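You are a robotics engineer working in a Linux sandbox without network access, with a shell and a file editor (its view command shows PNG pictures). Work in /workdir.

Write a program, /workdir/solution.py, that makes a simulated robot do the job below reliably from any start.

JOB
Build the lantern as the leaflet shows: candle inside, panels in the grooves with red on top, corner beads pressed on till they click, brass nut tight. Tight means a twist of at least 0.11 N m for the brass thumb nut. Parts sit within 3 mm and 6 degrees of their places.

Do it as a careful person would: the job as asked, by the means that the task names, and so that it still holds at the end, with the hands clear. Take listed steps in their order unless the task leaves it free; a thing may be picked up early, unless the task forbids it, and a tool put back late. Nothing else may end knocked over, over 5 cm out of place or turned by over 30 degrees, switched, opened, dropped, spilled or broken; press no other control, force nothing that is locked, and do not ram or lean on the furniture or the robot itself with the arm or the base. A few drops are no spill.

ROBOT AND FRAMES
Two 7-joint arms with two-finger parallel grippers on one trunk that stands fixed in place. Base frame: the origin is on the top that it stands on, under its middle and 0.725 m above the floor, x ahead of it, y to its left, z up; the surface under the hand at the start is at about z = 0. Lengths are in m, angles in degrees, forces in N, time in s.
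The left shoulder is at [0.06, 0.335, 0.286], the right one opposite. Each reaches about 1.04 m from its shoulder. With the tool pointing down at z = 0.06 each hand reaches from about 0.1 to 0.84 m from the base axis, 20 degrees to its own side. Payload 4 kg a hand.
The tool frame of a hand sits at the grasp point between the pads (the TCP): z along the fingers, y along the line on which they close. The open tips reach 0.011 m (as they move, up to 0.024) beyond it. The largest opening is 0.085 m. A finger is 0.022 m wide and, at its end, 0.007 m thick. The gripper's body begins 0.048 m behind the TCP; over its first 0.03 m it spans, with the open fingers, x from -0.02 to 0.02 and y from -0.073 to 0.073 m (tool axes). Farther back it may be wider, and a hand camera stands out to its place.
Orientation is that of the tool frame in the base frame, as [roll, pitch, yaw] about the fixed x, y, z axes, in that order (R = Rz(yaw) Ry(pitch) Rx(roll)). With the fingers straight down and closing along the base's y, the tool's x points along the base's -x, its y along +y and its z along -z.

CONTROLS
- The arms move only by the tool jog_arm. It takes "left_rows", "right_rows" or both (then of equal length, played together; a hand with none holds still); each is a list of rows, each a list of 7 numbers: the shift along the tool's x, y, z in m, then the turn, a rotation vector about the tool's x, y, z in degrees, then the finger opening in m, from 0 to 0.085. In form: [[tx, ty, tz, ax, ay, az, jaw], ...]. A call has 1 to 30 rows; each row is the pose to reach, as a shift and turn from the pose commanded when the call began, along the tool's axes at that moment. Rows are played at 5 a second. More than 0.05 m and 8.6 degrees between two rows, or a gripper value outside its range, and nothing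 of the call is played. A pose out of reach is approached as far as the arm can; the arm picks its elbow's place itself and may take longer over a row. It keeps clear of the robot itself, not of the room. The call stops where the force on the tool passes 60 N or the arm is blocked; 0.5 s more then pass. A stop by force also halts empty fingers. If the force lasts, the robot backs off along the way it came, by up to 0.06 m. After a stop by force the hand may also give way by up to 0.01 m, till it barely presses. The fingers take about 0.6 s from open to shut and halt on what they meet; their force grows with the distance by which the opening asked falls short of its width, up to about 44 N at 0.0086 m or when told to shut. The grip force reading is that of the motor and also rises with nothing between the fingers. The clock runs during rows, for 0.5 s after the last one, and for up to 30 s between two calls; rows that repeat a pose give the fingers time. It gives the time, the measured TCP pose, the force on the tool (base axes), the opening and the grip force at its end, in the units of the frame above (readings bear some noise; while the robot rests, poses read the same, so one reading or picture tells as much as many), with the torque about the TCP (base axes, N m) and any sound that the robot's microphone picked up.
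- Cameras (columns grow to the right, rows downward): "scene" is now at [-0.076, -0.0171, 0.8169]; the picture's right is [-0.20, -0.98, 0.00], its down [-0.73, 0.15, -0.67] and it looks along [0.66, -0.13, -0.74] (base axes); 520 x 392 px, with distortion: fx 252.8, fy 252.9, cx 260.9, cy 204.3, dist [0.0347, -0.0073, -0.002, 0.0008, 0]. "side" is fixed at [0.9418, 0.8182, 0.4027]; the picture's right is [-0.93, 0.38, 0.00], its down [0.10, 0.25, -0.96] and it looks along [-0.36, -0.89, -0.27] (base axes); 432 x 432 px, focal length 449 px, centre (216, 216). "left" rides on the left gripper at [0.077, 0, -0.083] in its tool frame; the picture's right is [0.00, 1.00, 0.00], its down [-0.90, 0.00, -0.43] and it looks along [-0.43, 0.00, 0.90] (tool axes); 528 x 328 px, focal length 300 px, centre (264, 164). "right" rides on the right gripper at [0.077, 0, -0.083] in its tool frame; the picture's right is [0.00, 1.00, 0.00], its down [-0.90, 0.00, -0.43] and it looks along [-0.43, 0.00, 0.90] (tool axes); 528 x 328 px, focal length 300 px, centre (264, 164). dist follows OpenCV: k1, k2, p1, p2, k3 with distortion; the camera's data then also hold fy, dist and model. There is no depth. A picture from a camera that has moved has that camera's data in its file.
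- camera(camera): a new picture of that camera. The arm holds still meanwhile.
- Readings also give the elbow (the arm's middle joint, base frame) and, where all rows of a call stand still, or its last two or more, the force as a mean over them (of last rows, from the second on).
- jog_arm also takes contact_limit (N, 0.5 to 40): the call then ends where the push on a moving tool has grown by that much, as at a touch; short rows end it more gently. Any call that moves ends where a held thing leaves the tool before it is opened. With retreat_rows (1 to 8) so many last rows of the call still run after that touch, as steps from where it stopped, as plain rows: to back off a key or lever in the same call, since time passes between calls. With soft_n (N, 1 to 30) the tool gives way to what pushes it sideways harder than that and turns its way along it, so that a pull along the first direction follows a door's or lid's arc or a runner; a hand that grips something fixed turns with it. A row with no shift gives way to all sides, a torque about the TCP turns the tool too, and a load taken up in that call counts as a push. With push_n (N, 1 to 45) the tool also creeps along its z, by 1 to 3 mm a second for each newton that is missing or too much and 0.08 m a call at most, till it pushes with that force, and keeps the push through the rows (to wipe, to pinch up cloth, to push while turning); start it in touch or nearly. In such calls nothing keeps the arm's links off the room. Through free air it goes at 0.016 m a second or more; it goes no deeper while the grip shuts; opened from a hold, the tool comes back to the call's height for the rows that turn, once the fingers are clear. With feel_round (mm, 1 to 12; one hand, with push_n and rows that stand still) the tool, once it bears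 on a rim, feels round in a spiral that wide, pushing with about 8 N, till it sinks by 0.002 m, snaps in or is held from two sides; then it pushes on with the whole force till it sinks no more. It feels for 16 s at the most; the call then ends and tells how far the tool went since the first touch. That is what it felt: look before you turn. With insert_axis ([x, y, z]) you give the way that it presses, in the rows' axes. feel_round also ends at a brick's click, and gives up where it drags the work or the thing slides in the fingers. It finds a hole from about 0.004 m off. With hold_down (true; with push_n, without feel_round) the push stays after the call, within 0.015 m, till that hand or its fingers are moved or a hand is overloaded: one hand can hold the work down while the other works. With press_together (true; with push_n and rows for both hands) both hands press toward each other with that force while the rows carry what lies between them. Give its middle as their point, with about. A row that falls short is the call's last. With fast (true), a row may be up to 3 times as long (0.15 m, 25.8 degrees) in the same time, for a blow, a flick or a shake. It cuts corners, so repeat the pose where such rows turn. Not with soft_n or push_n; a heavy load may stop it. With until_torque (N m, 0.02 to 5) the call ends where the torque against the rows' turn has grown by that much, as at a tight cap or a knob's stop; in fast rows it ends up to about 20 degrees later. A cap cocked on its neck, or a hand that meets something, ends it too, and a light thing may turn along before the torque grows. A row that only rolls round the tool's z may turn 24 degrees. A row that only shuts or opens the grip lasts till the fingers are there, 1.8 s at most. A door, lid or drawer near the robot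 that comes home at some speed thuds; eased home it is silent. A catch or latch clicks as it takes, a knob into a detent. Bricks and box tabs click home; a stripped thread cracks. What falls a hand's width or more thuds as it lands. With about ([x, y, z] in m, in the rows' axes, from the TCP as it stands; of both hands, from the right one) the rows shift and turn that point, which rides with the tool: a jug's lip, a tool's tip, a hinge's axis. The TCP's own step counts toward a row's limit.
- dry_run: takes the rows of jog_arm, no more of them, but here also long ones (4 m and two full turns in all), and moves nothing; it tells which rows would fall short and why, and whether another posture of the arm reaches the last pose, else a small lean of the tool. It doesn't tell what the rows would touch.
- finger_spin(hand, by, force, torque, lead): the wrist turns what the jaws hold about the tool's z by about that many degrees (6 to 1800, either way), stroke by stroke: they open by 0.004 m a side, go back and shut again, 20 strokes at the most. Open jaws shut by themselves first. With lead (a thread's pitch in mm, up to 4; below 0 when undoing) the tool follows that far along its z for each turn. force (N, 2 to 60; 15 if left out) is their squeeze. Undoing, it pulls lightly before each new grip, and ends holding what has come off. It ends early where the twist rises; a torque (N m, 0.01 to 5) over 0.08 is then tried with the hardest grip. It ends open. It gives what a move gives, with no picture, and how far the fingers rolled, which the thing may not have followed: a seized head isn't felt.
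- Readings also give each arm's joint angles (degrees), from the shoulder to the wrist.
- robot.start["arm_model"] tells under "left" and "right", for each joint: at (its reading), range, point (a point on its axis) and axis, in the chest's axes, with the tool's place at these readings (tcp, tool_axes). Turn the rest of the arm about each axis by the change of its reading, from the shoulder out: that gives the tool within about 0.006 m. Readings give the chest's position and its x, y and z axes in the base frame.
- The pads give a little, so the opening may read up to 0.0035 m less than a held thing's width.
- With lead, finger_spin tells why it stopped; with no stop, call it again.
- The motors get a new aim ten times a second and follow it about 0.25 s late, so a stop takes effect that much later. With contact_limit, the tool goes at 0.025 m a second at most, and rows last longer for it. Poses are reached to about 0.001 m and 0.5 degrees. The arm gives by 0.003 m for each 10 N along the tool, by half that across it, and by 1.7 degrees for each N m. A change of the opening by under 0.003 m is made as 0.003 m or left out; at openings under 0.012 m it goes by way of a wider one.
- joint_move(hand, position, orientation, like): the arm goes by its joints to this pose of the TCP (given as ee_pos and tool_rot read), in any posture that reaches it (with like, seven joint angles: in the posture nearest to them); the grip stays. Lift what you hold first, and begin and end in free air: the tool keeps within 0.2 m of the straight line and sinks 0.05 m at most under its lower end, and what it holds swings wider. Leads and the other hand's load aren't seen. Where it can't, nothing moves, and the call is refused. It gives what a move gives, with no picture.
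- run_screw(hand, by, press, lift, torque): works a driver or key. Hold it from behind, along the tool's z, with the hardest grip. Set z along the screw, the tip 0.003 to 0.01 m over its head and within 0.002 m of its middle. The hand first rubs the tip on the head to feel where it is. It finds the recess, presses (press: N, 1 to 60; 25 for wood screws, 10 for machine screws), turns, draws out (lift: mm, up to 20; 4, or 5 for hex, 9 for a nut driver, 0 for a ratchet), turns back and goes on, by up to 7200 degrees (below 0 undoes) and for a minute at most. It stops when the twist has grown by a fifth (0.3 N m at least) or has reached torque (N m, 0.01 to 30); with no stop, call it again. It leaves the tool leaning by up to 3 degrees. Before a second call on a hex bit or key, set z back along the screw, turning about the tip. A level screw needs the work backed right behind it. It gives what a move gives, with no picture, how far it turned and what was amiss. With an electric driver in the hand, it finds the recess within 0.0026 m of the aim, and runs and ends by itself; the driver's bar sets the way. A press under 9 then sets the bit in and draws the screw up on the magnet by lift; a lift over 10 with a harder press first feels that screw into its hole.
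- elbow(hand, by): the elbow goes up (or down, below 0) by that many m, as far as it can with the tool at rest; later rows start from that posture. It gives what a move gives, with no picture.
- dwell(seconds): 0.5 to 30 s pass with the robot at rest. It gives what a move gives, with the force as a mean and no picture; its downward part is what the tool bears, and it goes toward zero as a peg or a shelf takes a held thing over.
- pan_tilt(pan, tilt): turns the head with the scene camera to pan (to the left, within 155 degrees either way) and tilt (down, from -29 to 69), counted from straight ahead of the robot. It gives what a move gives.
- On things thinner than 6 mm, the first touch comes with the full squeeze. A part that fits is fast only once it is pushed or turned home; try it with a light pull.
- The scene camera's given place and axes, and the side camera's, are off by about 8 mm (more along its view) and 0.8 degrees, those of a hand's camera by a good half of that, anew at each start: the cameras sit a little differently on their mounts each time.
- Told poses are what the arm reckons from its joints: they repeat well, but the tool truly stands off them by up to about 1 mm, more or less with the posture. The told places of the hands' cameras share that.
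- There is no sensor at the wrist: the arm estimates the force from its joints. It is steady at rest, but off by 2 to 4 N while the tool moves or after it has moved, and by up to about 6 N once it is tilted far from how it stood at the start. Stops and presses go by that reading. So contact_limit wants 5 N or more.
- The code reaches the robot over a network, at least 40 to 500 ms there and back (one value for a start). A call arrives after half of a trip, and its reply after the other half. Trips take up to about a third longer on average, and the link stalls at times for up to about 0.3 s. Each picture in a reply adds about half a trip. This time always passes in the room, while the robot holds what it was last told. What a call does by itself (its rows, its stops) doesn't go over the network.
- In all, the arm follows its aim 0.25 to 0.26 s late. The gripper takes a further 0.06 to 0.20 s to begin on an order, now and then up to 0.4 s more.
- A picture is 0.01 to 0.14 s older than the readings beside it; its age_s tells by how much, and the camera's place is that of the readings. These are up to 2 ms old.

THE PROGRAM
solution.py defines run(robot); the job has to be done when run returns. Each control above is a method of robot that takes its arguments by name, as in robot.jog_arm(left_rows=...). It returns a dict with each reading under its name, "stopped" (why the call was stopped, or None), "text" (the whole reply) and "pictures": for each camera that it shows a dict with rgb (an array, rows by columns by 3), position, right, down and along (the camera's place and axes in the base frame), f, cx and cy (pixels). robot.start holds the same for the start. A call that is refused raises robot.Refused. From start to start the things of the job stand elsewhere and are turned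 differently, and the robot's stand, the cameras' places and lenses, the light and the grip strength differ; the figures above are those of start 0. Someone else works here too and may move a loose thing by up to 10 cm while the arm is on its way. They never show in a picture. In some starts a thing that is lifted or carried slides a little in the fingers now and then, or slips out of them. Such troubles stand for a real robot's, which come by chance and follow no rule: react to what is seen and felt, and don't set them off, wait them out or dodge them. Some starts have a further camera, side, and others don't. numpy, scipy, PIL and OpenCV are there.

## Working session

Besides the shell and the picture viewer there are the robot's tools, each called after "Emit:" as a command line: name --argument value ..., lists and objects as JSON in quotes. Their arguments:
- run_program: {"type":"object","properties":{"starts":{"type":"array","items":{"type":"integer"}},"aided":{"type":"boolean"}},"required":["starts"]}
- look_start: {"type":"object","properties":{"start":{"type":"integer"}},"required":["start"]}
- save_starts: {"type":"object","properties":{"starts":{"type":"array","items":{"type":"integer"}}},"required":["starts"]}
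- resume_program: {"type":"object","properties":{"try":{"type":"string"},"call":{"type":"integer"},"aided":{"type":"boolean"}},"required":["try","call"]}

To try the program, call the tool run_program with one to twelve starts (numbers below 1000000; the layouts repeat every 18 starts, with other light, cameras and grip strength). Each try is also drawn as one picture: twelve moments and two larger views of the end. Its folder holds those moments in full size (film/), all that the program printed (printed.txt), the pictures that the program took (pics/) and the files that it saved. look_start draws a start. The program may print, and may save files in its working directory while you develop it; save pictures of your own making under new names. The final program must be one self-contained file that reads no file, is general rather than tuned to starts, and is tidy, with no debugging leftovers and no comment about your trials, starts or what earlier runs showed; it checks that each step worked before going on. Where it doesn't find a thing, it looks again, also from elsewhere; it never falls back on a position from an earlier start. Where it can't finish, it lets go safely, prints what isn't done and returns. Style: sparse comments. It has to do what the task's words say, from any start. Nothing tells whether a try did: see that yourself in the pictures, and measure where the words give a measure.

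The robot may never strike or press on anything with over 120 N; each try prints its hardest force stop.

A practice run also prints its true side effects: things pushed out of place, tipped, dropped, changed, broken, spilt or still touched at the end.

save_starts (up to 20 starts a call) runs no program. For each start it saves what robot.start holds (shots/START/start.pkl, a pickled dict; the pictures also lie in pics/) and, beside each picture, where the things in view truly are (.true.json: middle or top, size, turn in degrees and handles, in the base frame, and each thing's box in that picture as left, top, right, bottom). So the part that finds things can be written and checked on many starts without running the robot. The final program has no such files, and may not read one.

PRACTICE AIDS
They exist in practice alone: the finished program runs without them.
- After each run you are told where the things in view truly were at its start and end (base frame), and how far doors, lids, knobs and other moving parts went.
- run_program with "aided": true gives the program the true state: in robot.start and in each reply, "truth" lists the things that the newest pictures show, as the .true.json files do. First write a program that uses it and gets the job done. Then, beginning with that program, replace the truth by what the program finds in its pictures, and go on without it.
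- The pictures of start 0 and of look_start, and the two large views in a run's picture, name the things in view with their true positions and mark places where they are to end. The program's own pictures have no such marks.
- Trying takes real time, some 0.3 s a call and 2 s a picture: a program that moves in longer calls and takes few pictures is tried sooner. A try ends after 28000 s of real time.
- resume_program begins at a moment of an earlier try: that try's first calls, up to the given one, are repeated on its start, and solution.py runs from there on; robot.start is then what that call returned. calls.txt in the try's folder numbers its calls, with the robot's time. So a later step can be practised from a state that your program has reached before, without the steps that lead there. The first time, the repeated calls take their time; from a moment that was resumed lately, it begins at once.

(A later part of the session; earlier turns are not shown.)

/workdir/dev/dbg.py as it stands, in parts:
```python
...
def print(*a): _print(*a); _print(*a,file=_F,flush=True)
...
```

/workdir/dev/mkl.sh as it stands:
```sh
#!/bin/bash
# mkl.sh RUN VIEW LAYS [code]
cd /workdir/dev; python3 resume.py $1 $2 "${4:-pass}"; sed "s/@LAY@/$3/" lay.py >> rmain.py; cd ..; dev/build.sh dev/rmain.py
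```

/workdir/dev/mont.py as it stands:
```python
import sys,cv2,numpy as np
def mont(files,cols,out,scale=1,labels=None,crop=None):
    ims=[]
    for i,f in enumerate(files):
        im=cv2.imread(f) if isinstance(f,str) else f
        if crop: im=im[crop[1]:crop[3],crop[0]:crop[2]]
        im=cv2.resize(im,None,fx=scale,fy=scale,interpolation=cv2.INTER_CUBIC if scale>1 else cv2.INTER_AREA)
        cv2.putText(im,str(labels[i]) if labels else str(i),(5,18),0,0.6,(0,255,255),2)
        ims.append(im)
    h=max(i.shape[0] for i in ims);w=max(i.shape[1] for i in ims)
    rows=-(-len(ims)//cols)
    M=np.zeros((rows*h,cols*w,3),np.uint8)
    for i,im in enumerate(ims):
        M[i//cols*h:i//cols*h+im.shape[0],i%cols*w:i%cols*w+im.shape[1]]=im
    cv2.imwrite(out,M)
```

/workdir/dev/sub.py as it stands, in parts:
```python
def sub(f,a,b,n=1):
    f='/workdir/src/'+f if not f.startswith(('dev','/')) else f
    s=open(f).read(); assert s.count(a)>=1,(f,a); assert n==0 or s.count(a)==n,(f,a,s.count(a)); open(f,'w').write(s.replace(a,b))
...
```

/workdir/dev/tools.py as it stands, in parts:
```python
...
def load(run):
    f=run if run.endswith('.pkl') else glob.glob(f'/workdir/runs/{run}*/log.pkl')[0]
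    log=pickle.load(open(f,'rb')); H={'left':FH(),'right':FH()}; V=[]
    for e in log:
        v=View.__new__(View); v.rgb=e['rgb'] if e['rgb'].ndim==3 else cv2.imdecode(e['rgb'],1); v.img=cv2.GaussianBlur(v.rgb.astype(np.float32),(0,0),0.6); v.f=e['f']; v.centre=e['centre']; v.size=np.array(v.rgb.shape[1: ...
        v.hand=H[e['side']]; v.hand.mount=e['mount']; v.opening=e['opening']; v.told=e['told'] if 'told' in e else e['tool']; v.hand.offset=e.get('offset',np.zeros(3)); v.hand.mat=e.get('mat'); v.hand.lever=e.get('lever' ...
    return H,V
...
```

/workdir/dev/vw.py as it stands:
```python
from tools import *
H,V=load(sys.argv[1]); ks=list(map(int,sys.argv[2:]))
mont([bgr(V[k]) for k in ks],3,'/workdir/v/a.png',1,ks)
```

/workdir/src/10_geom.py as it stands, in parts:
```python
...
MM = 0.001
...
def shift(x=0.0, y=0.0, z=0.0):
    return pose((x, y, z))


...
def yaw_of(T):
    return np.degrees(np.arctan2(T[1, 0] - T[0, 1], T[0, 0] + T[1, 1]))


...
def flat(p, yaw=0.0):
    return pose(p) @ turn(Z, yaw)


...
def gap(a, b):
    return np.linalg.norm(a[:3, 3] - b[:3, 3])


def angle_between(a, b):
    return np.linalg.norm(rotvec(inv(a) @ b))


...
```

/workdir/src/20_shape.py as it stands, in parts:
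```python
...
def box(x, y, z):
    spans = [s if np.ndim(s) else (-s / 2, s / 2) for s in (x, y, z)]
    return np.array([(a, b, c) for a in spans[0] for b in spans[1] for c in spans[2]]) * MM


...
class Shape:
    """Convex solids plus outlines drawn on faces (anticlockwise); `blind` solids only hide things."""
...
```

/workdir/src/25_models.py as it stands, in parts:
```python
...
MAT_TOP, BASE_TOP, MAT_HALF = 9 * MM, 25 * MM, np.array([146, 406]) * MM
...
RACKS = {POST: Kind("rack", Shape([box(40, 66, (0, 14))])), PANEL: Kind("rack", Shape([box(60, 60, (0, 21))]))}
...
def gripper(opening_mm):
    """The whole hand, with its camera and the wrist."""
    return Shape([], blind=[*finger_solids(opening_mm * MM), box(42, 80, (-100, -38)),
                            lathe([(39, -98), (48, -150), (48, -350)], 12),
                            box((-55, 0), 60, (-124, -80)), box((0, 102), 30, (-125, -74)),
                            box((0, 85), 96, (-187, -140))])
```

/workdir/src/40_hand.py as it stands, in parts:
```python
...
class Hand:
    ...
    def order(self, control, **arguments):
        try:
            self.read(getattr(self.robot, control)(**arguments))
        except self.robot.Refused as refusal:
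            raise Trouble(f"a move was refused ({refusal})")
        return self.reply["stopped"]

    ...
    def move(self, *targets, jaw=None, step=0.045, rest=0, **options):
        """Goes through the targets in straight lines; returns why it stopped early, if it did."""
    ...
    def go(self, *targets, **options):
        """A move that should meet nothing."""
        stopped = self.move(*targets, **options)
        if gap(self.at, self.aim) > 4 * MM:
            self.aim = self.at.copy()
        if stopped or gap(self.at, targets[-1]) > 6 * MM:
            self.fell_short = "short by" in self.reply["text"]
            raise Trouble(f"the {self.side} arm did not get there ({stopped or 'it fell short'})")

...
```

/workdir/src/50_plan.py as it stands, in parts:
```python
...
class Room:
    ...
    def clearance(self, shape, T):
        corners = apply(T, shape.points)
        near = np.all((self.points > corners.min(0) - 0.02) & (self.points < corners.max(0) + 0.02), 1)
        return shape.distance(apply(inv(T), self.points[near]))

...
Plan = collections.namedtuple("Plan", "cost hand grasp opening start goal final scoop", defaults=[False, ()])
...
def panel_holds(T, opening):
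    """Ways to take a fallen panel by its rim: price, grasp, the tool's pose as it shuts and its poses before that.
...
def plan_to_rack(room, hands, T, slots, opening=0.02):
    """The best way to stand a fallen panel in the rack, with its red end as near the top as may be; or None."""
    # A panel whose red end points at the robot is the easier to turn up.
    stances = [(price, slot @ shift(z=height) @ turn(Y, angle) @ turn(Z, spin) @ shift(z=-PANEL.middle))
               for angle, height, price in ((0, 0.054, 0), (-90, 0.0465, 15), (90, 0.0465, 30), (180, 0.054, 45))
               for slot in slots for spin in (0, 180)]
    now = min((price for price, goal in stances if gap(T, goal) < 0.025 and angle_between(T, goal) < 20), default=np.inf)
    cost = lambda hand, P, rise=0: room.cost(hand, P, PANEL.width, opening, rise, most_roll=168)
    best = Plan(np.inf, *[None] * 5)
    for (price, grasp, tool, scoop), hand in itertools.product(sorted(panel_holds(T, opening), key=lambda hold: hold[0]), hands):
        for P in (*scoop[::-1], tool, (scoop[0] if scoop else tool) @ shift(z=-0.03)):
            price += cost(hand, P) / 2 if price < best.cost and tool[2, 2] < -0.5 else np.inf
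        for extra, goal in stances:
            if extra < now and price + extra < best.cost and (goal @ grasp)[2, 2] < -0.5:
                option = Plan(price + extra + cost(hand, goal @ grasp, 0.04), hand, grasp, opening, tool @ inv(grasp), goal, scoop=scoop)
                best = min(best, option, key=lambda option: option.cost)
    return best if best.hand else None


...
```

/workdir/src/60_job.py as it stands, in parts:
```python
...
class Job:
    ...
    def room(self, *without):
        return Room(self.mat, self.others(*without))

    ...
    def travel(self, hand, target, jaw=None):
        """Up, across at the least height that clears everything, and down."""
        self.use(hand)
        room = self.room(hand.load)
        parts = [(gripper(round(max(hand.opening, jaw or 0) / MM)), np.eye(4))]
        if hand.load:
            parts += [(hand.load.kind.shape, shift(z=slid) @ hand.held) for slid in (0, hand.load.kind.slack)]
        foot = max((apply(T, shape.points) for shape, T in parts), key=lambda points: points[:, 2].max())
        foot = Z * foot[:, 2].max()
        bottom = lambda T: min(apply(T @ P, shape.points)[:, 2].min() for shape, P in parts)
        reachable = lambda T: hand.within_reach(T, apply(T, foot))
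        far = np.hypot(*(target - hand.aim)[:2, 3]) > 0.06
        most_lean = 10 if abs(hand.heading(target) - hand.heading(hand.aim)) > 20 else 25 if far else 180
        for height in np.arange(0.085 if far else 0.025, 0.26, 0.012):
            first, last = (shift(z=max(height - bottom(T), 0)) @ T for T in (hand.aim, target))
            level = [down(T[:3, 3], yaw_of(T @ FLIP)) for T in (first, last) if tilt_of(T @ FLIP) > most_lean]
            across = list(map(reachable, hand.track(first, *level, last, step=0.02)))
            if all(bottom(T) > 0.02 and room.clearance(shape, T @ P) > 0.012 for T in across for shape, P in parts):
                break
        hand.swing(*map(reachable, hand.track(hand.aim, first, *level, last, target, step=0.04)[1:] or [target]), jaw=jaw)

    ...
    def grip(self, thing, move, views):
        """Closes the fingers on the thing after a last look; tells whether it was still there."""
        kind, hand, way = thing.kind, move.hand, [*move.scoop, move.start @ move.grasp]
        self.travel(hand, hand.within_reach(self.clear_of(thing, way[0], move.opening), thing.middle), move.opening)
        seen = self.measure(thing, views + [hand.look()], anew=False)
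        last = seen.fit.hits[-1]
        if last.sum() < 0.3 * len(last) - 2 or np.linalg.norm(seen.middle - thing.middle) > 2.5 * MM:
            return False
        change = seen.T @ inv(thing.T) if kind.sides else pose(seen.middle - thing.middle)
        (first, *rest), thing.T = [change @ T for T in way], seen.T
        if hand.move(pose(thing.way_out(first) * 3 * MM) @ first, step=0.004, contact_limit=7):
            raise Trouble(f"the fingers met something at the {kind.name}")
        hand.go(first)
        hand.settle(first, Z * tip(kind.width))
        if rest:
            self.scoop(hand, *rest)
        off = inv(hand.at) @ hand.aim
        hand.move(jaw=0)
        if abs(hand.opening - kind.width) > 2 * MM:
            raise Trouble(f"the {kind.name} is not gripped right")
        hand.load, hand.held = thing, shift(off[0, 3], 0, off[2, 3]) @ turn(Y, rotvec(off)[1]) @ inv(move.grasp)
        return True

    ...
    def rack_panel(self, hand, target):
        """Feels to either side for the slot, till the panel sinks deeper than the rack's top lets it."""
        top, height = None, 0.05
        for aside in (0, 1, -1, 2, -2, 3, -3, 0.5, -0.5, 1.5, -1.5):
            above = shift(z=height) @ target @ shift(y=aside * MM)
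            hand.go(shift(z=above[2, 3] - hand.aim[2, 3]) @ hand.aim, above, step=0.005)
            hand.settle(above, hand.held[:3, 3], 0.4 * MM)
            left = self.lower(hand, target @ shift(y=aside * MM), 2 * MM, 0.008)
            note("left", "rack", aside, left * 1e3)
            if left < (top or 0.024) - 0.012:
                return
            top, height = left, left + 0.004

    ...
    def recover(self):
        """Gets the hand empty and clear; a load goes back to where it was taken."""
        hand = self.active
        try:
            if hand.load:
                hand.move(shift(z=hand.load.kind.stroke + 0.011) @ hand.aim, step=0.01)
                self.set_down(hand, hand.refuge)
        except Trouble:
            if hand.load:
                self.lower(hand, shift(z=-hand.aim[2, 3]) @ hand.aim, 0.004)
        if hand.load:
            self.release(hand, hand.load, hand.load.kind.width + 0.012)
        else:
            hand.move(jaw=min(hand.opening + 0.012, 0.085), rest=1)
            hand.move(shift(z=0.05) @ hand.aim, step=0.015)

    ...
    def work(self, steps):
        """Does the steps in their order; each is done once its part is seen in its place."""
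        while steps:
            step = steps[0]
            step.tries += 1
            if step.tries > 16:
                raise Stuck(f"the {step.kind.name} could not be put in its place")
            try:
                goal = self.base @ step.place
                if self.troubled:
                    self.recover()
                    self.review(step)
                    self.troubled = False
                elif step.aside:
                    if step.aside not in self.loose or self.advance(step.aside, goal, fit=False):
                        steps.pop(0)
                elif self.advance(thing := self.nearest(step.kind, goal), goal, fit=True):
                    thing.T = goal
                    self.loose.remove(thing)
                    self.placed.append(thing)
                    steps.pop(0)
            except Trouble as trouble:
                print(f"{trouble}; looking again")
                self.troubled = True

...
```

Emit:
resume_program --try "021_start57" --call 229

```text
start 57: the program ran to its end; ended at 759 s after 96 calls; force stops 1, the hardest at 99 N; side effects: none; picture: runs/033_start57/film.png
truly, at the start (base frame, m): battery candle middle [0.573, 0.153, 0.04], turned 142.0 degrees; grooved post middle [0.585, 0.205, 0.083], turned 90.0 degrees; grooved post middle [0.585, 0.265, 0.083], turned 90.0 degrees; grooved post middle [0.585, 0.325, 0.083], turned 90.0 degrees; grooved post middle [0.585, 0.385, 0.083], turned 90.0 degrees; red and blue panel middle [0.445, 0.214, 0.063], turned 180.0 degrees; red and blue panel middle [0.445, 0.27, 0.063], turned 180.0 degrees; red and blue panel middle [0.445, 0.326, 0.063], turned 180.0 degrees; red and blue panel middle [0.445, 0.382, 0.063], turned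 180.0 degrees; top frame middle [0.436, -0.146, 0.04], turned 5.0 degrees; lantern roof middle [0.424, -0.334, 0.029], turned -134.0 degrees; red corner bead middle [0.563, -0.085, 0.019], turned -114.0 degrees; red corner bead middle [0.623, -0.017, 0.019], turned -48.0 degrees; red corner bead middle [0.63, -0.307, 0.019], turned 108.0 degrees; red corner bead middle [0.617, -0.392, 0.019], turned -10.0 degrees; brass thumb nut middle [0.52, -0.383, 0.024], turned 71.0 degrees
truly, at the end (base frame, m): battery candle middle [0.513, 0.336, 0.028], turned 138.0 degrees; grooved post middle [0.553, 0.065, 0.085], turned -180.0 degrees; grooved post middle [0.553, -0.039, 0.085], turned 179.0 degrees; grooved post middle [0.449, -0.039, 0.085], turned -178.0 degrees; grooved post middle [0.449, 0.065, 0.085], turned 90.0 degrees; red and blue panel middle [0.498, 0.143, 0.011], turned -91.0 degrees; red and blue panel middle [0.501, -0.038, 0.079], turned -180.0 degrees; red and blue panel middle [0.445, 0.327, 0.063], turned -180.0 degrees; red and blue panel middle [0.445, 0.381, 0.063], turned 180.0 degrees; top frame middle [0.436, -0.146, 0.04], turned 5.0 degrees; lantern roof middle [0.424, -0.334, 0.029], turned -134.0 degrees; red corner bead middle [0.563, -0.085, 0.019], turned -114.0 degrees; red corner bead middle [0.623, -0.017, 0.019], turned -48.0 degrees; red corner bead middle [0.63, -0.307, 0.019], turned 108.0 degrees; red corner bead middle [0.617, -0.392, 0.019], turned -11.0 degrees; brass thumb nut middle [0.52, -0.383, 0.024], turned 71.0 degrees
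laid on purpose; looking again
the right arm did not get there (stopped in row 5 (right hand): the force on the tool passed its limit at 99 N (the readings are from after the stop); the commanded pose is now the measured one); looking again
the right arm did not get there (it fell short); looking again
```

```bash
cd /workdir; grep -v "^  \." runs/033_start57/trace.txt | cut -c1-200; grep -n "99 N" -B6 -A6 runs/033_start57/trace.txt | cut -c1-260
```

```text
#5 v1 seen post 0.65 [448.9  66.3  81.2] 0.079 [0.61, 0.71]
#5 v1 placed post [-0.3 -0.8  1.2] [-0.5 -0.8  1.2] 2.524
#10 v3 seen panel 0.89 [446.  212.9  63.7] 1.407 [0.9, 0.9]
#12 v4 seen panel 0.9 [446.  212.9  63.7] 1.482 [0.89, 0.9, 0.96]
#17 v4 move panel left True True 0.2
#18 v4 lay inf
#24 v4 laid
laid on purpose; looking again
#39 v10 base 0.707 702 [-0.8  0.6] -0.008
#39 v10 check post 0.602 287
#39 v10 check post 0.579 462
#39 v10 check post 0.673 474
#39 v10 check post 0.56 469
#39 v10 landed 0.004
#39 v10 fallen panel 0.795 [497.3 141.1  11.9] 90.965
#49 v13 seen panel 0.91 [496.3 140.   10.8] 90.797 [0.92, 0.91, 0.93]
the right arm did not get there (stopped in row 5 (right hand): the force on the tool passed its limit at 99 N (the readings are from after the stop); the commanded pose is now the measured one); look
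the right arm did not get there (it fell short); looking again
#64 v16 base 0.841 333 [ 0.8 -1.3] 0.418
#64 v16 check post 0.621 143
#64 v16 check post 0.567 163
#64 v16 check post 0.624 228
#64 v16 check post 0.698 225
#70 v18 seen panel 0.89 [446.  269.   64.1] 1.489 [0.88, 0.92]
#72 v19 seen panel 0.86 [445.9 268.9  64. ] 1.498 [0.88, 0.92, 0.76]
#77 v19 move panel left True True 0.1
#81 v19 perch 1.222
#88 v19 left panel -0.1
#95 v21 seen panel 0.9 [501.5 -38.9  79.4] 0.353 [0.91, 0.92]
#95 v21 placed panel [ 0.2 -0.6  0.4] [-0.  -0.2  0.4] 0.368
49-  .47 elbow t658.5 l at [496.7,140.5,132.1] [179.5,-0.1,96.9] F[-0.2,1.4,-0.4] o85.3 j[41,34,26,97,-18,53,-104] sw-15 ez0.63 ['left hand out of reach,approached as far as the arm can: row 1'] {'hand': 'left', 'by': 0.3}
50-  .48 2 t659.5 l at [496.7,141.3,113.1] [179.5,-0.1,105.0] F[-0.4,1.2,0.2] o85.3 j[42,36,28,98,-20,50,-110] sw-16 ez0.62  
51-#49 v13 seen panel 0.91 [496.3 140.   10.8] 90.797 [0.92, 0.91, 0.93]
52-  .50 14 t670.7 l at [497.0,388.9,330.7] [179.7,-0.1,32.0] F[-0.4,0.5,-0.2] o85.3 j[-1,18,10,81,-3,82,-21] sw-3 ez0.69  
53-  .51 4 t672.2 l at [498.3,500.6,330.6] [179.9,-0.1,-0.1] F[-0.3,3.5,0.3] o85.3 j[-19,22,3,75,-1,83,23] sw-1 ez0.68  
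54-  .52 14 t676.6 r at [550.3,25.5,156.5] [179.4,-0.6,74.3] F[-0.4,0.5,-0.1] o0.0 j[36,47,0,64,0,69,38] sw-1 ez0.58  
55:  .53 5 t678.5 r at [559.4,147.8,96.7] [174.4,10.8,89.4] F[-0.5,-4.0,-7.1] o0.0 j[49,72,3,22,8,91,42] sw-0 ez0.42 ['stopped in row 5 (right hand): the force on the tool passed its limit at 99 N (the readings are from after the stop)'] 
56:the right arm did not get there (stopped in row 5 (right hand): the force on the tool passed its limit at 99 N (the readings are from after the stop); the commanded pose is now the measured one); looking again
57-  .54 2 t679.8 r at [563.9,143.7,105.4] [177.5,1.5,89.6] F[0.5,0.1,4.2] o11.9 j[44,64,-1,36,4,79,44] sw-3 ez0.47  
58-  .55 4 t681.3 r at [566.4,134.9,154.2] [177.6,1.4,89.6] F[0.9,-0.3,1.4] o11.9 j[43,62,-1,33,4,85,45] sw-4 ez0.49  
59-  .56 16 t685.9 r at [536.0,-69.5,287.3] [-173.2,-15.4,16.6] F[-0.7,-0.3,1.1] o85.3 j[32,22,9,86,-10,57,-3] sw3 ez0.68  
60-the right arm did not get there (it fell short); looking again
61-  .57 2 t687.1 r at [536.0,-69.6,287.4] [-173.2,-15.4,16.6] F[-0.8,-0.2,1.0] o85.3 j[32,22,9,86,-10,57,-3] sw3 ez0.68  
62-  .58 4 t688.6 r at [536.3,-69.5,337.3] [-173.2,-15.4,16.6] F[-1.8,1.3,-0.7] o85.3 j[32,20,9,79,-9,66,-4] sw3 ez0.68  
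```

View /workdir/runs/033_start57/film.png

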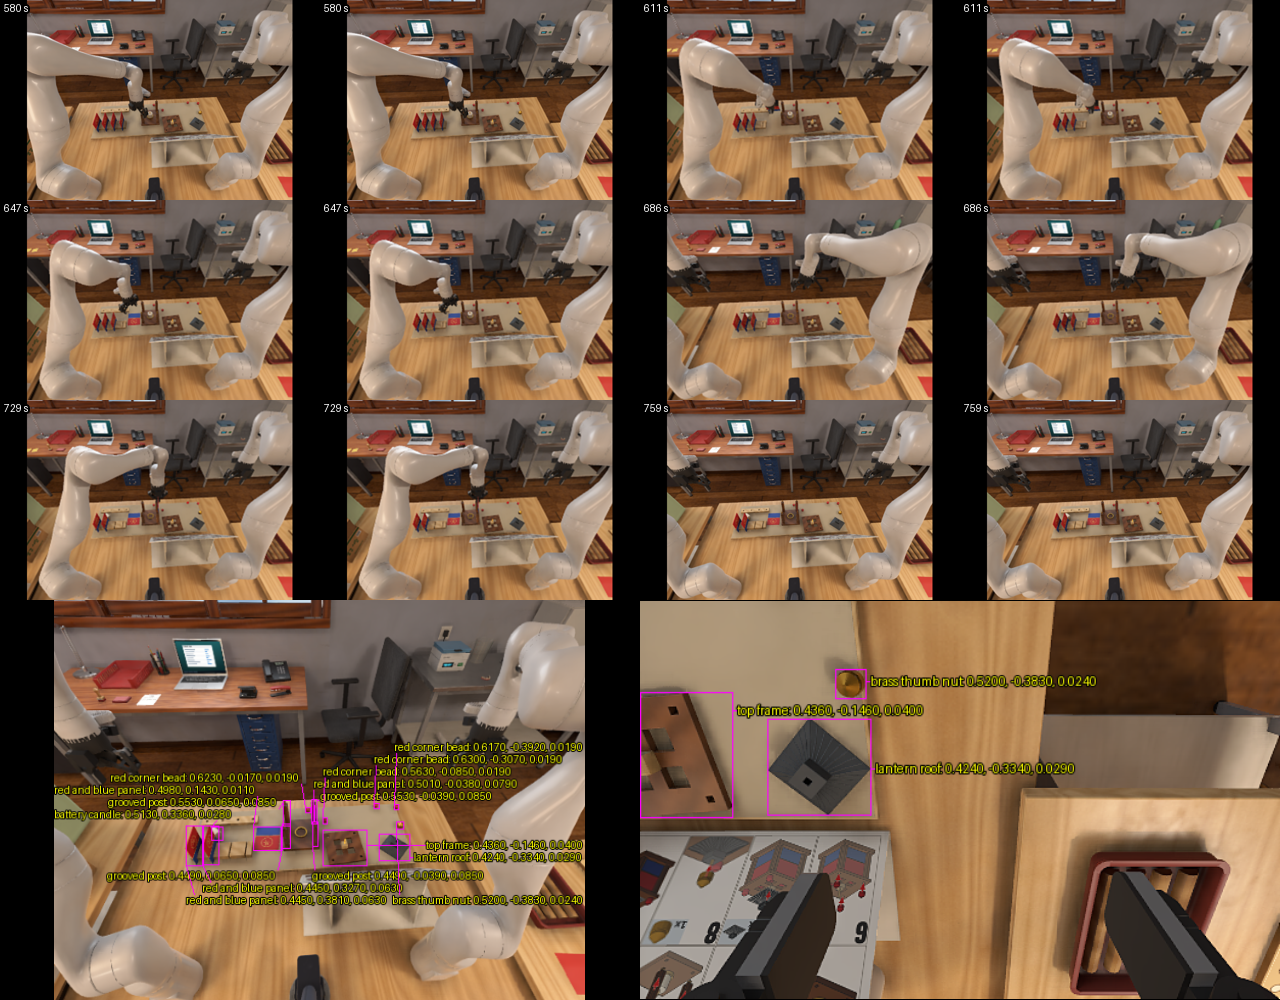

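```bash
cd /workdir/dev; cat sub.py; python3 - <<'E'
from sub import *
sub('60_job.py','''        parts = [(gripper(round(max(hand.opening, jaw or 0) / MM)), np.eye(4))]
''','''        openings = np.linspace(hand.opening, hand.opening if jaw is None else jaw, 3)
        parts = [(gripper(opening), np.eye(4)) for opening in {round(opening / MM) for opening in openings}]
''')
sub('60_job.py','''        hand = self.active
        try:
            if hand.load:
                hand.move(shift(z=hand.load''','''        hand = self.active
        hand.order("dwell", seconds=1)
        if gap(hand.at, hand.aim) > 4 * MM or angle_between(hand.at, hand.aim) > 2:
            hand.aim = hand.at.copy()
        try:
            if hand.load:
                hand.move(shift(z=hand.load''')
E
./mkl.sh 021_start57 51 "[(60,125,180)]" "job.todo=job.todo[:2]"
```

```text
def sub(f,a,b,n=1):
    f='/workdir/src/'+f if not f.startswith(('dev','/')) else f
    s=open(f).read(); assert s.count(a)>=1,(f,a); assert n==0 or s.count(a)==n,(f,a,s.count(a)); open(f,'w').write(s.replace(a,b))
def between(f,a,b,new):
    f='/workdir/src/'+f; s=open(f).read(); i=s.index(a); j=s.index(b,i) if b else len(s); open(f,'w').write(s[:i]+new+s[j:])
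view 51 is call 229 -> resume at call 228
```

Emit:
resume_program --try "021_start57" --call 229

```text
start 57: the program ran to its end; ended at 1081 s after 286 calls; force stops 0; side effects: none; picture: runs/034_start57/film.png
truly, at the start (base frame, m): battery candle middle [0.573, 0.153, 0.04], turned 142.0 degrees; grooved post middle [0.585, 0.205, 0.083], turned 90.0 degrees; grooved post middle [0.585, 0.265, 0.083], turned 90.0 degrees; grooved post middle [0.585, 0.325, 0.083], turned 90.0 degrees; grooved post middle [0.585, 0.385, 0.083], turned 90.0 degrees; red and blue panel middle [0.445, 0.214, 0.063], turned 180.0 degrees; red and blue panel middle [0.445, 0.27, 0.063], turned 180.0 degrees; red and blue panel middle [0.445, 0.326, 0.063], turned 180.0 degrees; red and blue panel middle [0.445, 0.382, 0.063], turned 180.0 degrees; top frame middle [0.436, -0.146, 0.04], turned 5.0 degrees; lantern roof middle [0.424, -0.334, 0.029], turned -134.0 degrees; red corner bead middle [0.563, -0.085, 0.019], turned -114.0 degrees; red corner bead middle [0.623, -0.017, 0.019], turned -48.0 degrees; red corner bead middle [0.63, -0.307, 0.019], turned 108.0 degrees; red corner bead middle [0.617, -0.392, 0.019], turned -10.0 degrees; brass thumb nut middle [0.52, -0.383, 0.024], turned 71.0 degrees
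truly, at the end (base frame, m): battery candle middle [0.501, 0.015, 0.056], turned 80.0 degrees; grooved post middle [0.552, 0.067, 0.085], turned 180.0 degrees; grooved post middle [0.552, -0.037, 0.085], turned 180.0 degrees; grooved post middle [0.448, -0.037, 0.085], turned 180.0 degrees; grooved post middle [0.448, 0.067, 0.085], turned 90.0 degrees; red and blue panel middle [0.443, 0.214, 0.063], turned 180.0 degrees; red and blue panel middle [0.451, 0.273, 0.063], turned 180.0 degrees; red and blue panel middle [0.445, 0.327, 0.063], turned 180.0 degrees; red and blue panel middle [0.445, 0.383, 0.063], turned 180.0 degrees; top frame middle [0.436, -0.146, 0.04], turned 5.0 degrees; lantern roof middle [0.424, -0.334, 0.029], turned -134.0 degrees; red corner bead middle [0.563, -0.085, 0.019], turned -114.0 degrees; red corner bead middle [0.623, -0.017, 0.019], turned -48.0 degrees; red corner bead middle [0.63, -0.307, 0.019], turned 108.0 degrees; red corner bead middle [0.617, -0.392, 0.019], turned -11.0 degrees; brass thumb nut middle [0.52, -0.383, 0.024], turned 71.0 degrees
laid on purpose; looking again
the panel is not where it was; looking again
the panel is not gripped right; looking again
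the panel is not gripped right; looking again
the left arm did not get there (it fell short); looking again
the panel is not where it was; looking again
the panel could not be put in its place
not done: panel
```

```bash
cd /workdir; grep -v "^  \." runs/034_start57/trace.txt | grep -v " check " | cut -c1-200
```

```text
#5 v1 seen post 0.65 [448.8  66.3  81.1] 0.075 [0.61, 0.73]
#5 v1 placed post [-0.4 -0.8  1.1] [-0.5 -0.8  1.1] 2.58
#10 v3 seen panel 0.87 [446.  212.9  63.8] 1.412 [0.89, 0.88]
#12 v4 seen panel 0.89 [446.  212.9  63.8] 1.471 [0.88, 0.88, 0.96]
#15 v4 move panel left True True 0.2
#16 v4 lay inf
#22 v4 laid
laid on purpose; looking again
#38 v10 base 0.735 697 [-0.8  0.4] -0.253
#38 v10 landed 0.004
#38 v10 fallen panel 0.819 [499.6 139.5  11.5] 89.745
#45 v13 seen panel 0.9 [498.7 138.5  10.9] 90.612 [0.9, 0.91, 0.91]
#61 v16 seen panel 0.84 [374.3 140.2  10.4] 90.563 [0.74, 0.95, 0.86]
#65 v17 seen panel 0.76 [374.3 140.   11.8] 89.714 [0.72, 0.83, 0.65, 0.83]
#73 v17 scoop -1.636 7.5
#75 v17 move panel right False False 7.8
#84 v17 left rack 0 20.137
#89 v17 left rack 1 20.037
#92 v17 left rack -1 19.537
#97 v17 left rack 2 20.137
#102 v17 left rack -2 19.537
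#107 v17 left rack 3 19.737
#110 v17 left rack -3 19.637
#115 v17 left rack 0.5 19.737
#120 v17 left rack -0.5 19.437
#125 v17 left rack 1.5 19.937
#130 v17 left rack -1.5 19.537
#139 v19 seen panel 0.17 [444.1 231.1  53.3] 0.827 [0.57, 0.14]
the panel is not where it was; looking again
#154 v25 base 0.678 684 [-0.7  0.5] 0.171
#154 v25 landed 0.003
#154 v25 fallen panel 0.731 [446.6 244.9  74.6] 34.32
#163 v28 seen panel 0.85 [444.7 243.7  73.5] 34.095 [0.79, 0.92, 0.84]
#166 v29 seen panel 0.77 [444.6 243.7  73.4] 34.116 [0.75, 0.93, 0.87, 0.34]
the panel is not gripped right; looking again
#179 v32 base 0.771 324 [0.1 0. ] -0.164
#188 v35 seen panel 0.88 [444.6 243.4  73.4] 34.097 [0.84, 0.92, 0.89]
#191 v36 seen panel 0.78 [444.5 243.5  73.3] 34.053 [0.85, 0.92, 0.89, 0.22]
#200 v39 seen panel 0.85 [444.6 243.6  73.2] 34.123 [0.82, 0.93, 0.84]
#203 v40 seen panel 0.77 [444.4 243.6  72.9] 34.082 [0.8, 0.9, 0.89, 0.28]
#212 v43 seen panel 0.82 [444.5 243.5  73.4] 34.207 [0.71, 0.93, 0.84]
#215 v44 seen panel 0.76 [444.5 243.6  73.3] 34.148 [0.67, 0.93, 0.89, 0.35]
the panel is not gripped right; looking again
the left arm did not get there (it fell short); looking again
#233 v47 base 0.808 324 [0.1 0.4] -0.098
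#242 v50 seen panel 0.44 [421.2 243.7  76.6] 36.264 [0.47, 0.26, 0.68]
the panel is not where it was; looking again
#258 v56 base 0.672 691 [-1.   0.4] 0.156
#258 v56 landed 0.003
#258 v56 fallen panel 0.42 [418.8 245.9  75.8] 39.788
#258 v56 fallen panel 0.747 [406.  244.8  72.4] 40.077
#267 v59 seen panel 0.86 [403.6 243.6  70.9] 40.133 [0.87, 0.85, 0.9]
#270 v60 seen panel 0.88 [403.5 243.6  70.8] 40.113 [0.89, 0.85, 0.9, 0.96]
#274 v60 move panel left False False 2.8
#280 v60 left rack 0 21.904
#283 v60 left rack 1 1.804
the panel could not be put in its place
not done: panel
```

View /workdir/runs/034_start57/film.png

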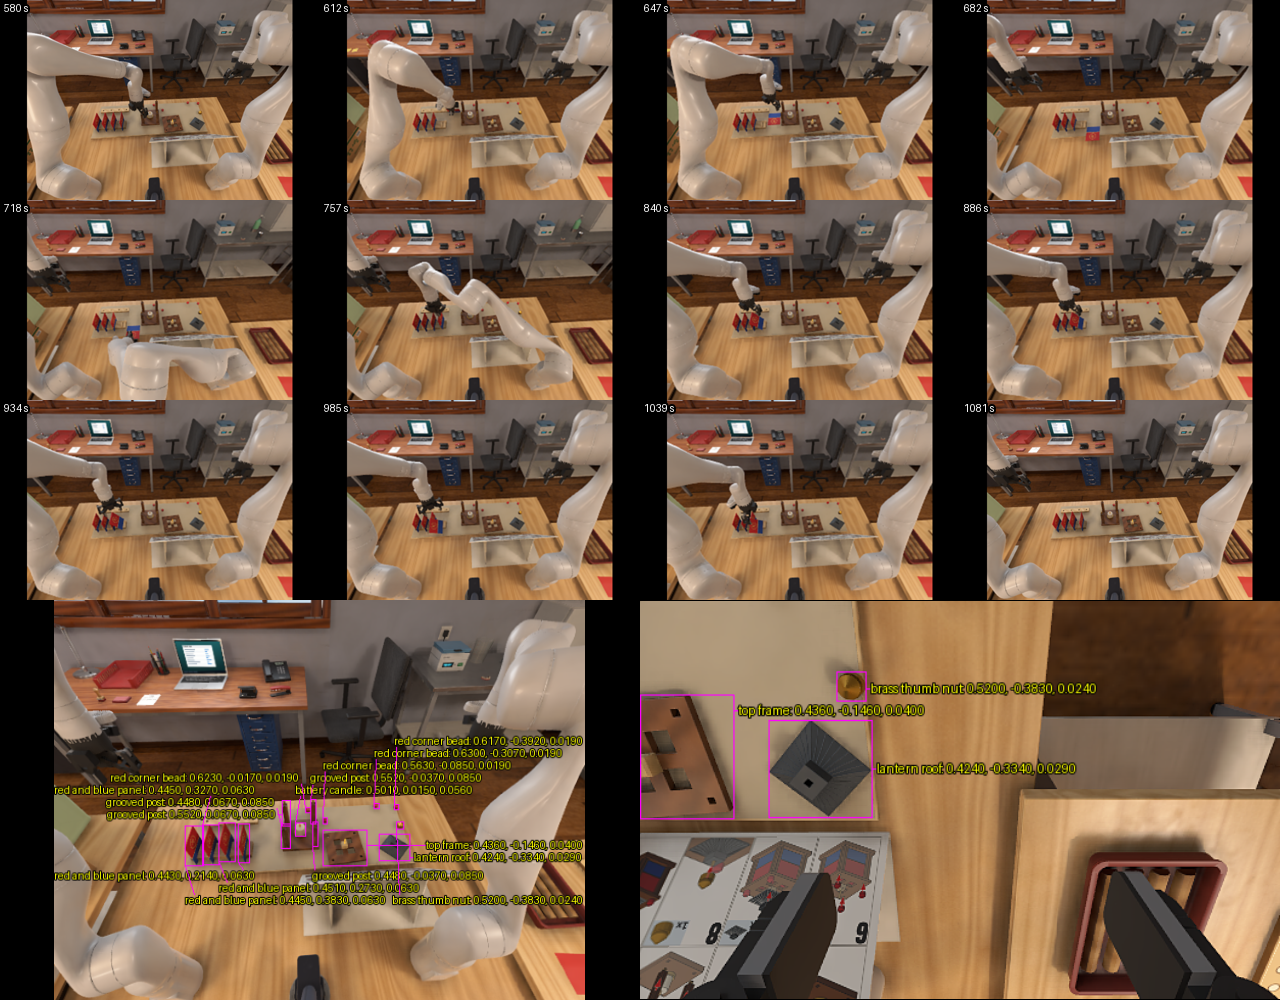

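```bash
cd /workdir; sed -n '/#75 v17 move/,/#89 v17/p' runs/034_start57/trace.txt | cut -c1-230; echo; sed -n '/#163 v28 seen/,/#179 v32 base/p' runs/034_start57/trace.txt | cut -c1-230 | head -12;  echo; sed -n '/#212 v43 seen/,/#233 v47 base/p' runs/034_start57/trace.txt | cut -c1-250; cd dev; python3 vw.py 034_start57 18 19 27 29 44 60; python3 - <<'E'
from tools import *
H,V=load('034_start57')
import pickle
L=pickle.load(open('/workdir/runs/034_start57/log.pkl','rb'))
for n,T,g in L[17]['things']:
    if n=='rack': print(n,T[:3,3]*1e3,yaw_of(T))
E
```

```text
#75 v17 move panel right False False 7.8
  .76 3 t725.5 r at [306.8,140.6,156.4] [145.5,-0.3,89.1] F[0.5,-0.3,-0.9] o3.1 j[102,39,32,98,21,42,-3] sw19 ez0.61  
  .77 15 t729.2 r at [407.6,195.7,235.3] [-179.9,0.5,23.8] F[-3.6,-1.7,-2.0] o3.1 j[66,50,29,45,-22,89,-22] sw22 ez0.55  
  .78 elbow t730.6 r at [407.2,196.7,235.8] [-179.9,0.3,24.0] F[-2.5,-0.8,-0.5] o3.1 j[63,49,20,44,-15,88,-25] sw14 ez0.56 ['right hand out of reach,approached as far as the arm can: row 1'] {'hand': 'right', 'by': 0.3}
  .79 6 t732.5 r at [444.9,217.2,189.8] [-179.8,0.0,-0.7] F[-1.0,2.2,-0.3] o3.1 j[61,58,23,36,-19,89,-48] sw18 ez0.51  
  .80 2 t733.6 r at [444.8,217.7,187.2] [-179.9,0.0,-0.6] F[0.5,2.4,0.8] o3.1 j[61,58,23,36,-19,88,-48] sw18 ez0.51  
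  .81 1 t734.5 r at [445.2,216.7,186.9] [-179.9,0.0,-0.6] F[-0.3,3.9,0.9] o3.1 j[61,58,23,36,-19,88,-48] sw18 ez0.51  
  .82 1 t735.4 r at [445.1,215.3,185.7] [-179.9,0.0,-0.7] F[0.2,1.4,1.9] o3.1 j[61,58,23,37,-19,88,-48] sw18 ez0.51  
  .83 1 t736.5 r at [445.3,216.1,186.5] [-179.9,0.5,-0.7] F[-2.5,1.2,-0.6] o3.1 j[60,58,22,36,-19,89,-48] sw18 ez0.51  
  .84 29 t741.0 r at [445.3,216.6,156.6] [-179.7,0.3,-0.6] F[-0.9,0.2,1.5] o3.1 j[61,58,22,40,-19,84,-48] sw17 ez0.50 ['stopped in row 19 (right hand): touch'] {'contact_limit': 6.5}
#84 v17 left rack 0 20.137
  .85 2 t742.0 r at [445.1,215.5,160.2] [179.7,0.3,-0.6] F[-1.2,0.7,-0.2] o3.1 j[61,59,22,39,-19,85,-48] sw17 ez0.50  
  .86 1 t742.9 r at [446.2,215.6,160.5] [179.7,0.3,-0.6] F[-2.7,-0.1,-0.2] o3.1 j[61,59,22,39,-19,85,-48] sw17 ez0.50  
  .87 1 t743.8 r at [446.0,215.6,160.3] [179.7,0.3,-0.6] F[-2.7,-0.2,-0.2] o3.1 j[61,59,22,39,-19,85,-48] sw17 ez0.50  
  .88 1 t744.7 r at [445.0,215.9,160.4] [179.7,0.3,-0.6] F[-0.7,-0.1,-0.2] o3.1 j[61,59,22,39,-19,85,-48] sw18 ez0.50  
  .89 17 t746.6 r at [445.2,216.4,156.5] [179.8,0.3,-0.6] F[0.9,0.1,-0.6] o3.1 j[61,59,22,40,-19,84,-48] sw17 ez0.50 ['stopped in row 6 (right hand): touch'] {'contact_limit': 6.5}
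#89 v17 left rack 1 20.037

#163 v28 seen panel 0.85 [444.7 243.7  73.5] 34.095 [0.79, 0.92, 0.84]
  .164 9 t853.9 l at [444.6,279.2,179.0] [-179.9,-0.1,32.0] F[0.5,2.3,-1.2] o20.1 j[20,20,16,109,-7,52,-32] sw-6 ez0.68  
  .165 10 t856.5 l at [443.9,294.4,147.3] [145.8,-0.4,-0.4] F[0.4,1.6,0.6] o20.1 j[-19,30,1,111,-39,58,48] sw0 ez0.65  
#166 v29 seen panel 0.77 [444.6 243.7  73.4] 34.116 [0.75, 0.93, 0.87, 0.34]
  .167 6 t859.0 l at [443.4,282.3,129.1] [145.9,-0.4,-0.4] F[1.7,3.2,1.9] o20.1 j[-18,32,0,113,-41,55,49] sw1 ez0.64  {'contact_limit': 7}
  .168 1 t859.9 l at [444.2,280.3,126.7] [145.9,-0.4,-0.4] F[-0.2,3.5,0.4] o20.1 j[-18,32,0,113,-41,54,49] sw1 ez0.64  
  .169 1 t860.7 l at [444.2,281.2,127.9] [145.9,-0.4,-0.3] F[-0.1,2.8,0.2] o20.1 j[-18,32,0,113,-41,54,49] sw1 ez0.64  
  .170 1 t866.4 l at [444.2,281.6,128.1] [146.2,-0.3,-0.2] F[-0.2,3.5,1.6] o10.9 j[-18,32,0,113,-41,54,49] sw1 ez0.64  
the panel is not gripped right; looking again
  .171 dwell t868.1 r at [500.9,-499.2,332.0] [179.9,0.0,0.1] F[1.2,2.1,0.3] o84.7 j[1,24,35,75,-14,85,33] sw17 ez0.67  {'seconds': 1}
  .172 2 t869.4 l at [444.0,280.9,128.1] [145.8,-0.2,-0.3] F[-0.6,2.6,0.3] o22.4 j[-18,32,0,113,-41,55,49] sw1 ez0.64  
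  .173 4 t871.0 l at [444.0,281.2,178.5] [145.8,-0.3,-0.2] F[-0.8,0.1,1.0] o22.4 j[-17,26,1,110,-38,62,43] sw0 ez0.66  

#212 v43 seen panel 0.82 [444.5 243.5  73.4] 34.207 [0.71, 0.93, 0.84]
  .213 9 t944.0 l at [454.2,278.8,171.0] [-179.9,0.1,31.9] F[-1.4,2.5,0.2] o20.4 j[14,21,9,108,-4,51,-35] sw-3 ez0.68  
  .214 10 t946.6 l at [458.9,294.3,147.3] [145.6,-0.5,-0.2] F[-1.5,3.9,1.1] o20.4 j[-27,32,-10,108,-34,56,41] sw6 ez0.64  
#215 v44 seen panel 0.76 [444.5 243.6  73.3] 34.148 [0.67, 0.93, 0.89, 0.35]
  .216 6 t949.0 l at [458.8,282.8,129.9] [145.7,0.0,-0.3] F[1.3,3.8,1.4] o20.4 j[-25,34,-11,110,-34,53,41] sw7 ez0.64  {'contact_limit': 7}
  .217 1 t949.8 l at [458.6,280.7,127.5] [145.7,0.0,-0.2] F[0.9,2.4,1.1] o20.4 j[-25,34,-11,110,-35,52,41] sw7 ez0.63  
  .218 1 t950.7 l at [458.6,280.9,127.8] [145.7,0.0,-0.2] F[0.8,2.2,1.1] o20.4 j[-25,34,-11,110,-35,52,41] sw7 ez0.64  
  .219 1 t951.6 l at [459.6,280.7,127.7] [145.7,0.0,-0.2] F[0.3,1.7,-0.2] o20.4 j[-25,34,-11,110,-35,52,41] sw7 ez0.63  
  .220 1 t957.2 l at [459.5,281.7,131.9] [145.9,0.4,0.2] F[-2.6,5.4,8.4] o8.2 j[-25,34,-11,109,-34,53,40] sw7 ez0.64  
the panel is not gripped right; looking again
  .221 dwell t958.9 r at [501.0,-499.2,331.9] [179.9,-0.1,0.0] F[0.7,-1.2,-0.4] o84.7 j[2,24,37,75,-14,85,34] sw18 ez0.67  {'seconds': 1}
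  .222 2 t961.5 l at [460.6,282.7,133.4] [146.1,0.4,0.3] F[0.2,1.5,-0.1] o20.1 j[-25,34,-10,109,-34,53,40] sw7 ez0.64  
  .223 4 t963.0 l at [458.8,281.3,178.0] [146.1,-0.2,-0.2] F[-0.1,1.1,0.7] o20.1 j[-25,28,-10,107,-33,59,36] sw6 ez0.66  
  .224 13 t966.5 l at [513.6,-76.5,307.6] [179.6,-20.1,-0.4] F[-1.5,3.0,0.8] o85.3 j[44,32,-9,66,21,70,-56] sw7 ez0.64  
the left arm did not get there (it fell short); looking again
  .225 dwell t968.1 r at [501.1,-499.1,331.8] [179.9,-0.1,0.1] F[0.3,-0.7,-0.1] o84.7 j[2,24,37,75,-14,85,34] sw18 ez0.67  {'seconds': 1}
  .226 2 t969.2 l at [513.7,-76.5,307.6] [179.6,-20.2,-0.4] F[-1.5,2.9,0.4] o85.3 j[44,32,-9,66,21,70,-56] sw7 ez0.64  
  .227 4 t970.7 l at [513.8,-76.5,357.6] [179.5,-20.2,-0.4] F[-1.1,1.5,0.0] o85.3 j[45,32,-9,58,20,78,-53] sw7 ez0.65  
  .228 2 t971.8 l at [519.4,-74.6,309.8] [179.9,-20.2,0.1] F[-1.2,0.9,-0.7] o85.3 j[44,33,-8,65,21,71,-56] sw6 ez0.64  
  .230 5 t973.8 l at [399.0,15.2,309.8] [-179.8,-25.2,-0.3] F[-0.7,2.8,-0.4] o85.3 j[50,12,-8,99,27,59,-69] sw3 ez0.70  
  .232 5 t975.7 l at [520.0,104.7,310.0] [-179.6,-20.1,-0.4] F[-2.2,1.0,-0.6] o85.3 j[30,16,-4,90,14,58,-39] sw2 ez0.69  
#233 v47 base 0.808 324 [0.1 0.4] -0.098
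rack [446.03 272.69   9.  ] -0.5369601807204838
rack [444.39 216.56   9.  ] -0.5369601807204838
rack [446.8  330.63   9.  ] -0.5369601807204838
rack [450.06 383.25   9.  ] -0.5369601807204838
rack [587.02 268.23   9.  ] -0.5369601807204838
rack [586.62 326.96   9.  ] -0.5369601807204838
rack [585.73 385.71   9.  ] -0.5369601807204838
rack [587.12 205.48   9.  ] -0.5369601807204838
```

View /workdir/v/a.png

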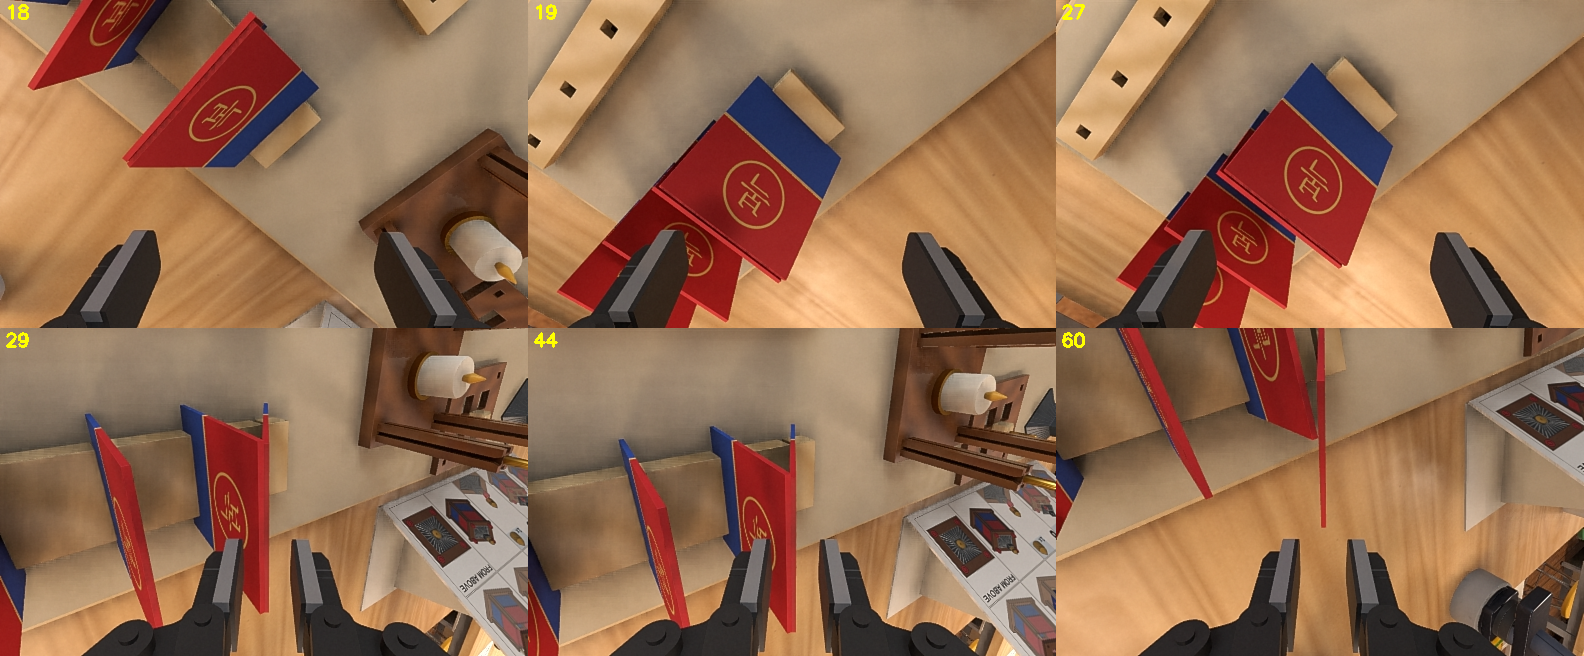

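```bash
cd /workdir/dev; python3 - <<'E'
from sub import *
sub('50_plan.py','''    best = Plan(np.inf, *[None] * 5)
    for (price, grasp, tool, scoop), hand in itertools.product(sorted(panel_holds(T, opening), key=lambda hold: hold[0]), hands):
''','''    jaws = Shape([box(22, opening / MM, (-14, 24))])
    holds = sorted((hold for hold in panel_holds(T, opening) if room.clearance(jaws, hold[2]) > 0), key=lambda hold: hold[0])
    best = Plan(np.inf, *[None] * 5)
    for (price, grasp, tool, scoop), hand in itertools.product(holds, hands):
''')
sub('60_job.py','''        (first, *rest), thing.T = [change @ T for T in way], seen.T
''','''        (first, *rest), thing.T = [change @ T for T in way], seen.T
        for rack in self.fixed:
            if rack.kind is RACKS.get(kind) and gap(rack.T, thing.T) < 0.008:
                rack.T = flat((*thing.T[:2, 3], MAT_TOP), yaw_of(rack.T))
''')
sub('60_job.py','(0, 1, -1, 2, -2, 3, -3, 0.5, -0.5, 1.5, -1.5)','(0, 1, -1, 2, -2, 3, -3, 4, -4, 0.5, -0.5, 1.5, -1.5, 2.5, -2.5)')
sub('60_job.py','''        hand.order("dwell", seconds=1)
        if gap(hand.at, hand.aim) > 4 * MM or angle_between(hand.at, hand.aim) > 2:
            hand.aim = hand.at.copy()
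''','''        hand.move(rest=3)
        if gap(hand.at, hand.aim) > 8 * MM or angle_between(hand.at, hand.aim) > 3:
            hand.aim = hand.at.copy()
''')
sub('40_hand.py','''        if gap(self.at, self.aim) > 4 * MM:
            self.aim = self.at.copy()
''','''        if gap(self.at, self.aim) > 4 * MM:
            self.aim = self.at.copy()
            if np.linalg.norm(self.force) < 8:
                stopped = self.move(targets[-1], **options)
''')
sub('60_job.py','step.tries > 16','step.tries > 28')
E
grep -n "hand.move(rest=3)" -B4 -A8 ../src/60_job.py;  ./mkl.sh 021_start57 51 "[(-40,140,0)]" "job.todo=job.todo[:2]"
```

```text
539-
540-    def recover(self):
541-        """Gets the hand empty and clear; a load goes back to where it was taken."""
542-        hand = self.active
543:        hand.move(rest=3)
544-        if gap(hand.at, hand.aim) > 8 * MM or angle_between(hand.at, hand.aim) > 3:
545-            hand.aim = hand.at.copy()
546-        try:
547-            if hand.load:
548-                hand.move(shift(z=hand.load.kind.stroke + 0.011) @ hand.aim, step=0.01)
549-                self.set_down(hand, hand.refuge)
550-        except Trouble:
551-            if hand.load:
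view 51 is call 229 -> resume at call 228
```

Emit:
resume_program --try "021_start57" --call 229

```text
start 57: the program ran to its end; ended at 793 s after 139 calls; force stops 0; side effects: none; picture: runs/035_start57/film.png
truly, at the start (base frame, m): battery candle middle [0.573, 0.153, 0.04], turned 142.0 degrees; grooved post middle [0.585, 0.205, 0.083], turned 90.0 degrees; grooved post middle [0.585, 0.265, 0.083], turned 90.0 degrees; grooved post middle [0.585, 0.325, 0.083], turned 90.0 degrees; grooved post middle [0.585, 0.385, 0.083], turned 90.0 degrees; red and blue panel middle [0.445, 0.214, 0.063], turned 180.0 degrees; red and blue panel middle [0.445, 0.27, 0.063], turned 180.0 degrees; red and blue panel middle [0.445, 0.326, 0.063], turned 180.0 degrees; red and blue panel middle [0.445, 0.382, 0.063], turned 180.0 degrees; top frame middle [0.436, -0.146, 0.04], turned 5.0 degrees; lantern roof middle [0.424, -0.334, 0.029], turned -134.0 degrees; red corner bead middle [0.563, -0.085, 0.019], turned -114.0 degrees; red corner bead middle [0.623, -0.017, 0.019], turned -48.0 degrees; red corner bead middle [0.63, -0.307, 0.019], turned 108.0 degrees; red corner bead middle [0.617, -0.392, 0.019], turned -10.0 degrees; brass thumb nut middle [0.52, -0.383, 0.024], turned 71.0 degrees
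truly, at the end (base frame, m): battery candle middle [0.501, 0.015, 0.056], turned 80.0 degrees; grooved post middle [0.552, 0.067, 0.085], turned 180.0 degrees; grooved post middle [0.552, -0.037, 0.085], turned 179.0 degrees; grooved post middle [0.448, -0.037, 0.085], turned -179.0 degrees; grooved post middle [0.448, 0.067, 0.085], turned 90.0 degrees; red and blue panel middle [0.5, -0.037, 0.079], turned 0.0 degrees; red and blue panel middle [0.445, 0.269, 0.063], turned 180.0 degrees; red and blue panel middle [0.445, 0.325, 0.063], turned 180.0 degrees; red and blue panel middle [0.445, 0.381, 0.063], turned 180.0 degrees; top frame middle [0.436, -0.146, 0.04], turned 5.0 degrees; lantern roof middle [0.424, -0.334, 0.029], turned -134.0 degrees; red corner bead middle [0.563, -0.085, 0.019], turned -114.0 degrees; red corner bead middle [0.623, -0.017, 0.019], turned -48.0 degrees; red corner bead middle [0.63, -0.307, 0.019], turned 108.0 degrees; red corner bead middle [0.617, -0.392, 0.019], turned -11.0 degrees; brass thumb nut middle [0.52, -0.383, 0.024], turned 71.0 degrees
the left arm did not get there (it fell short); looking again
```

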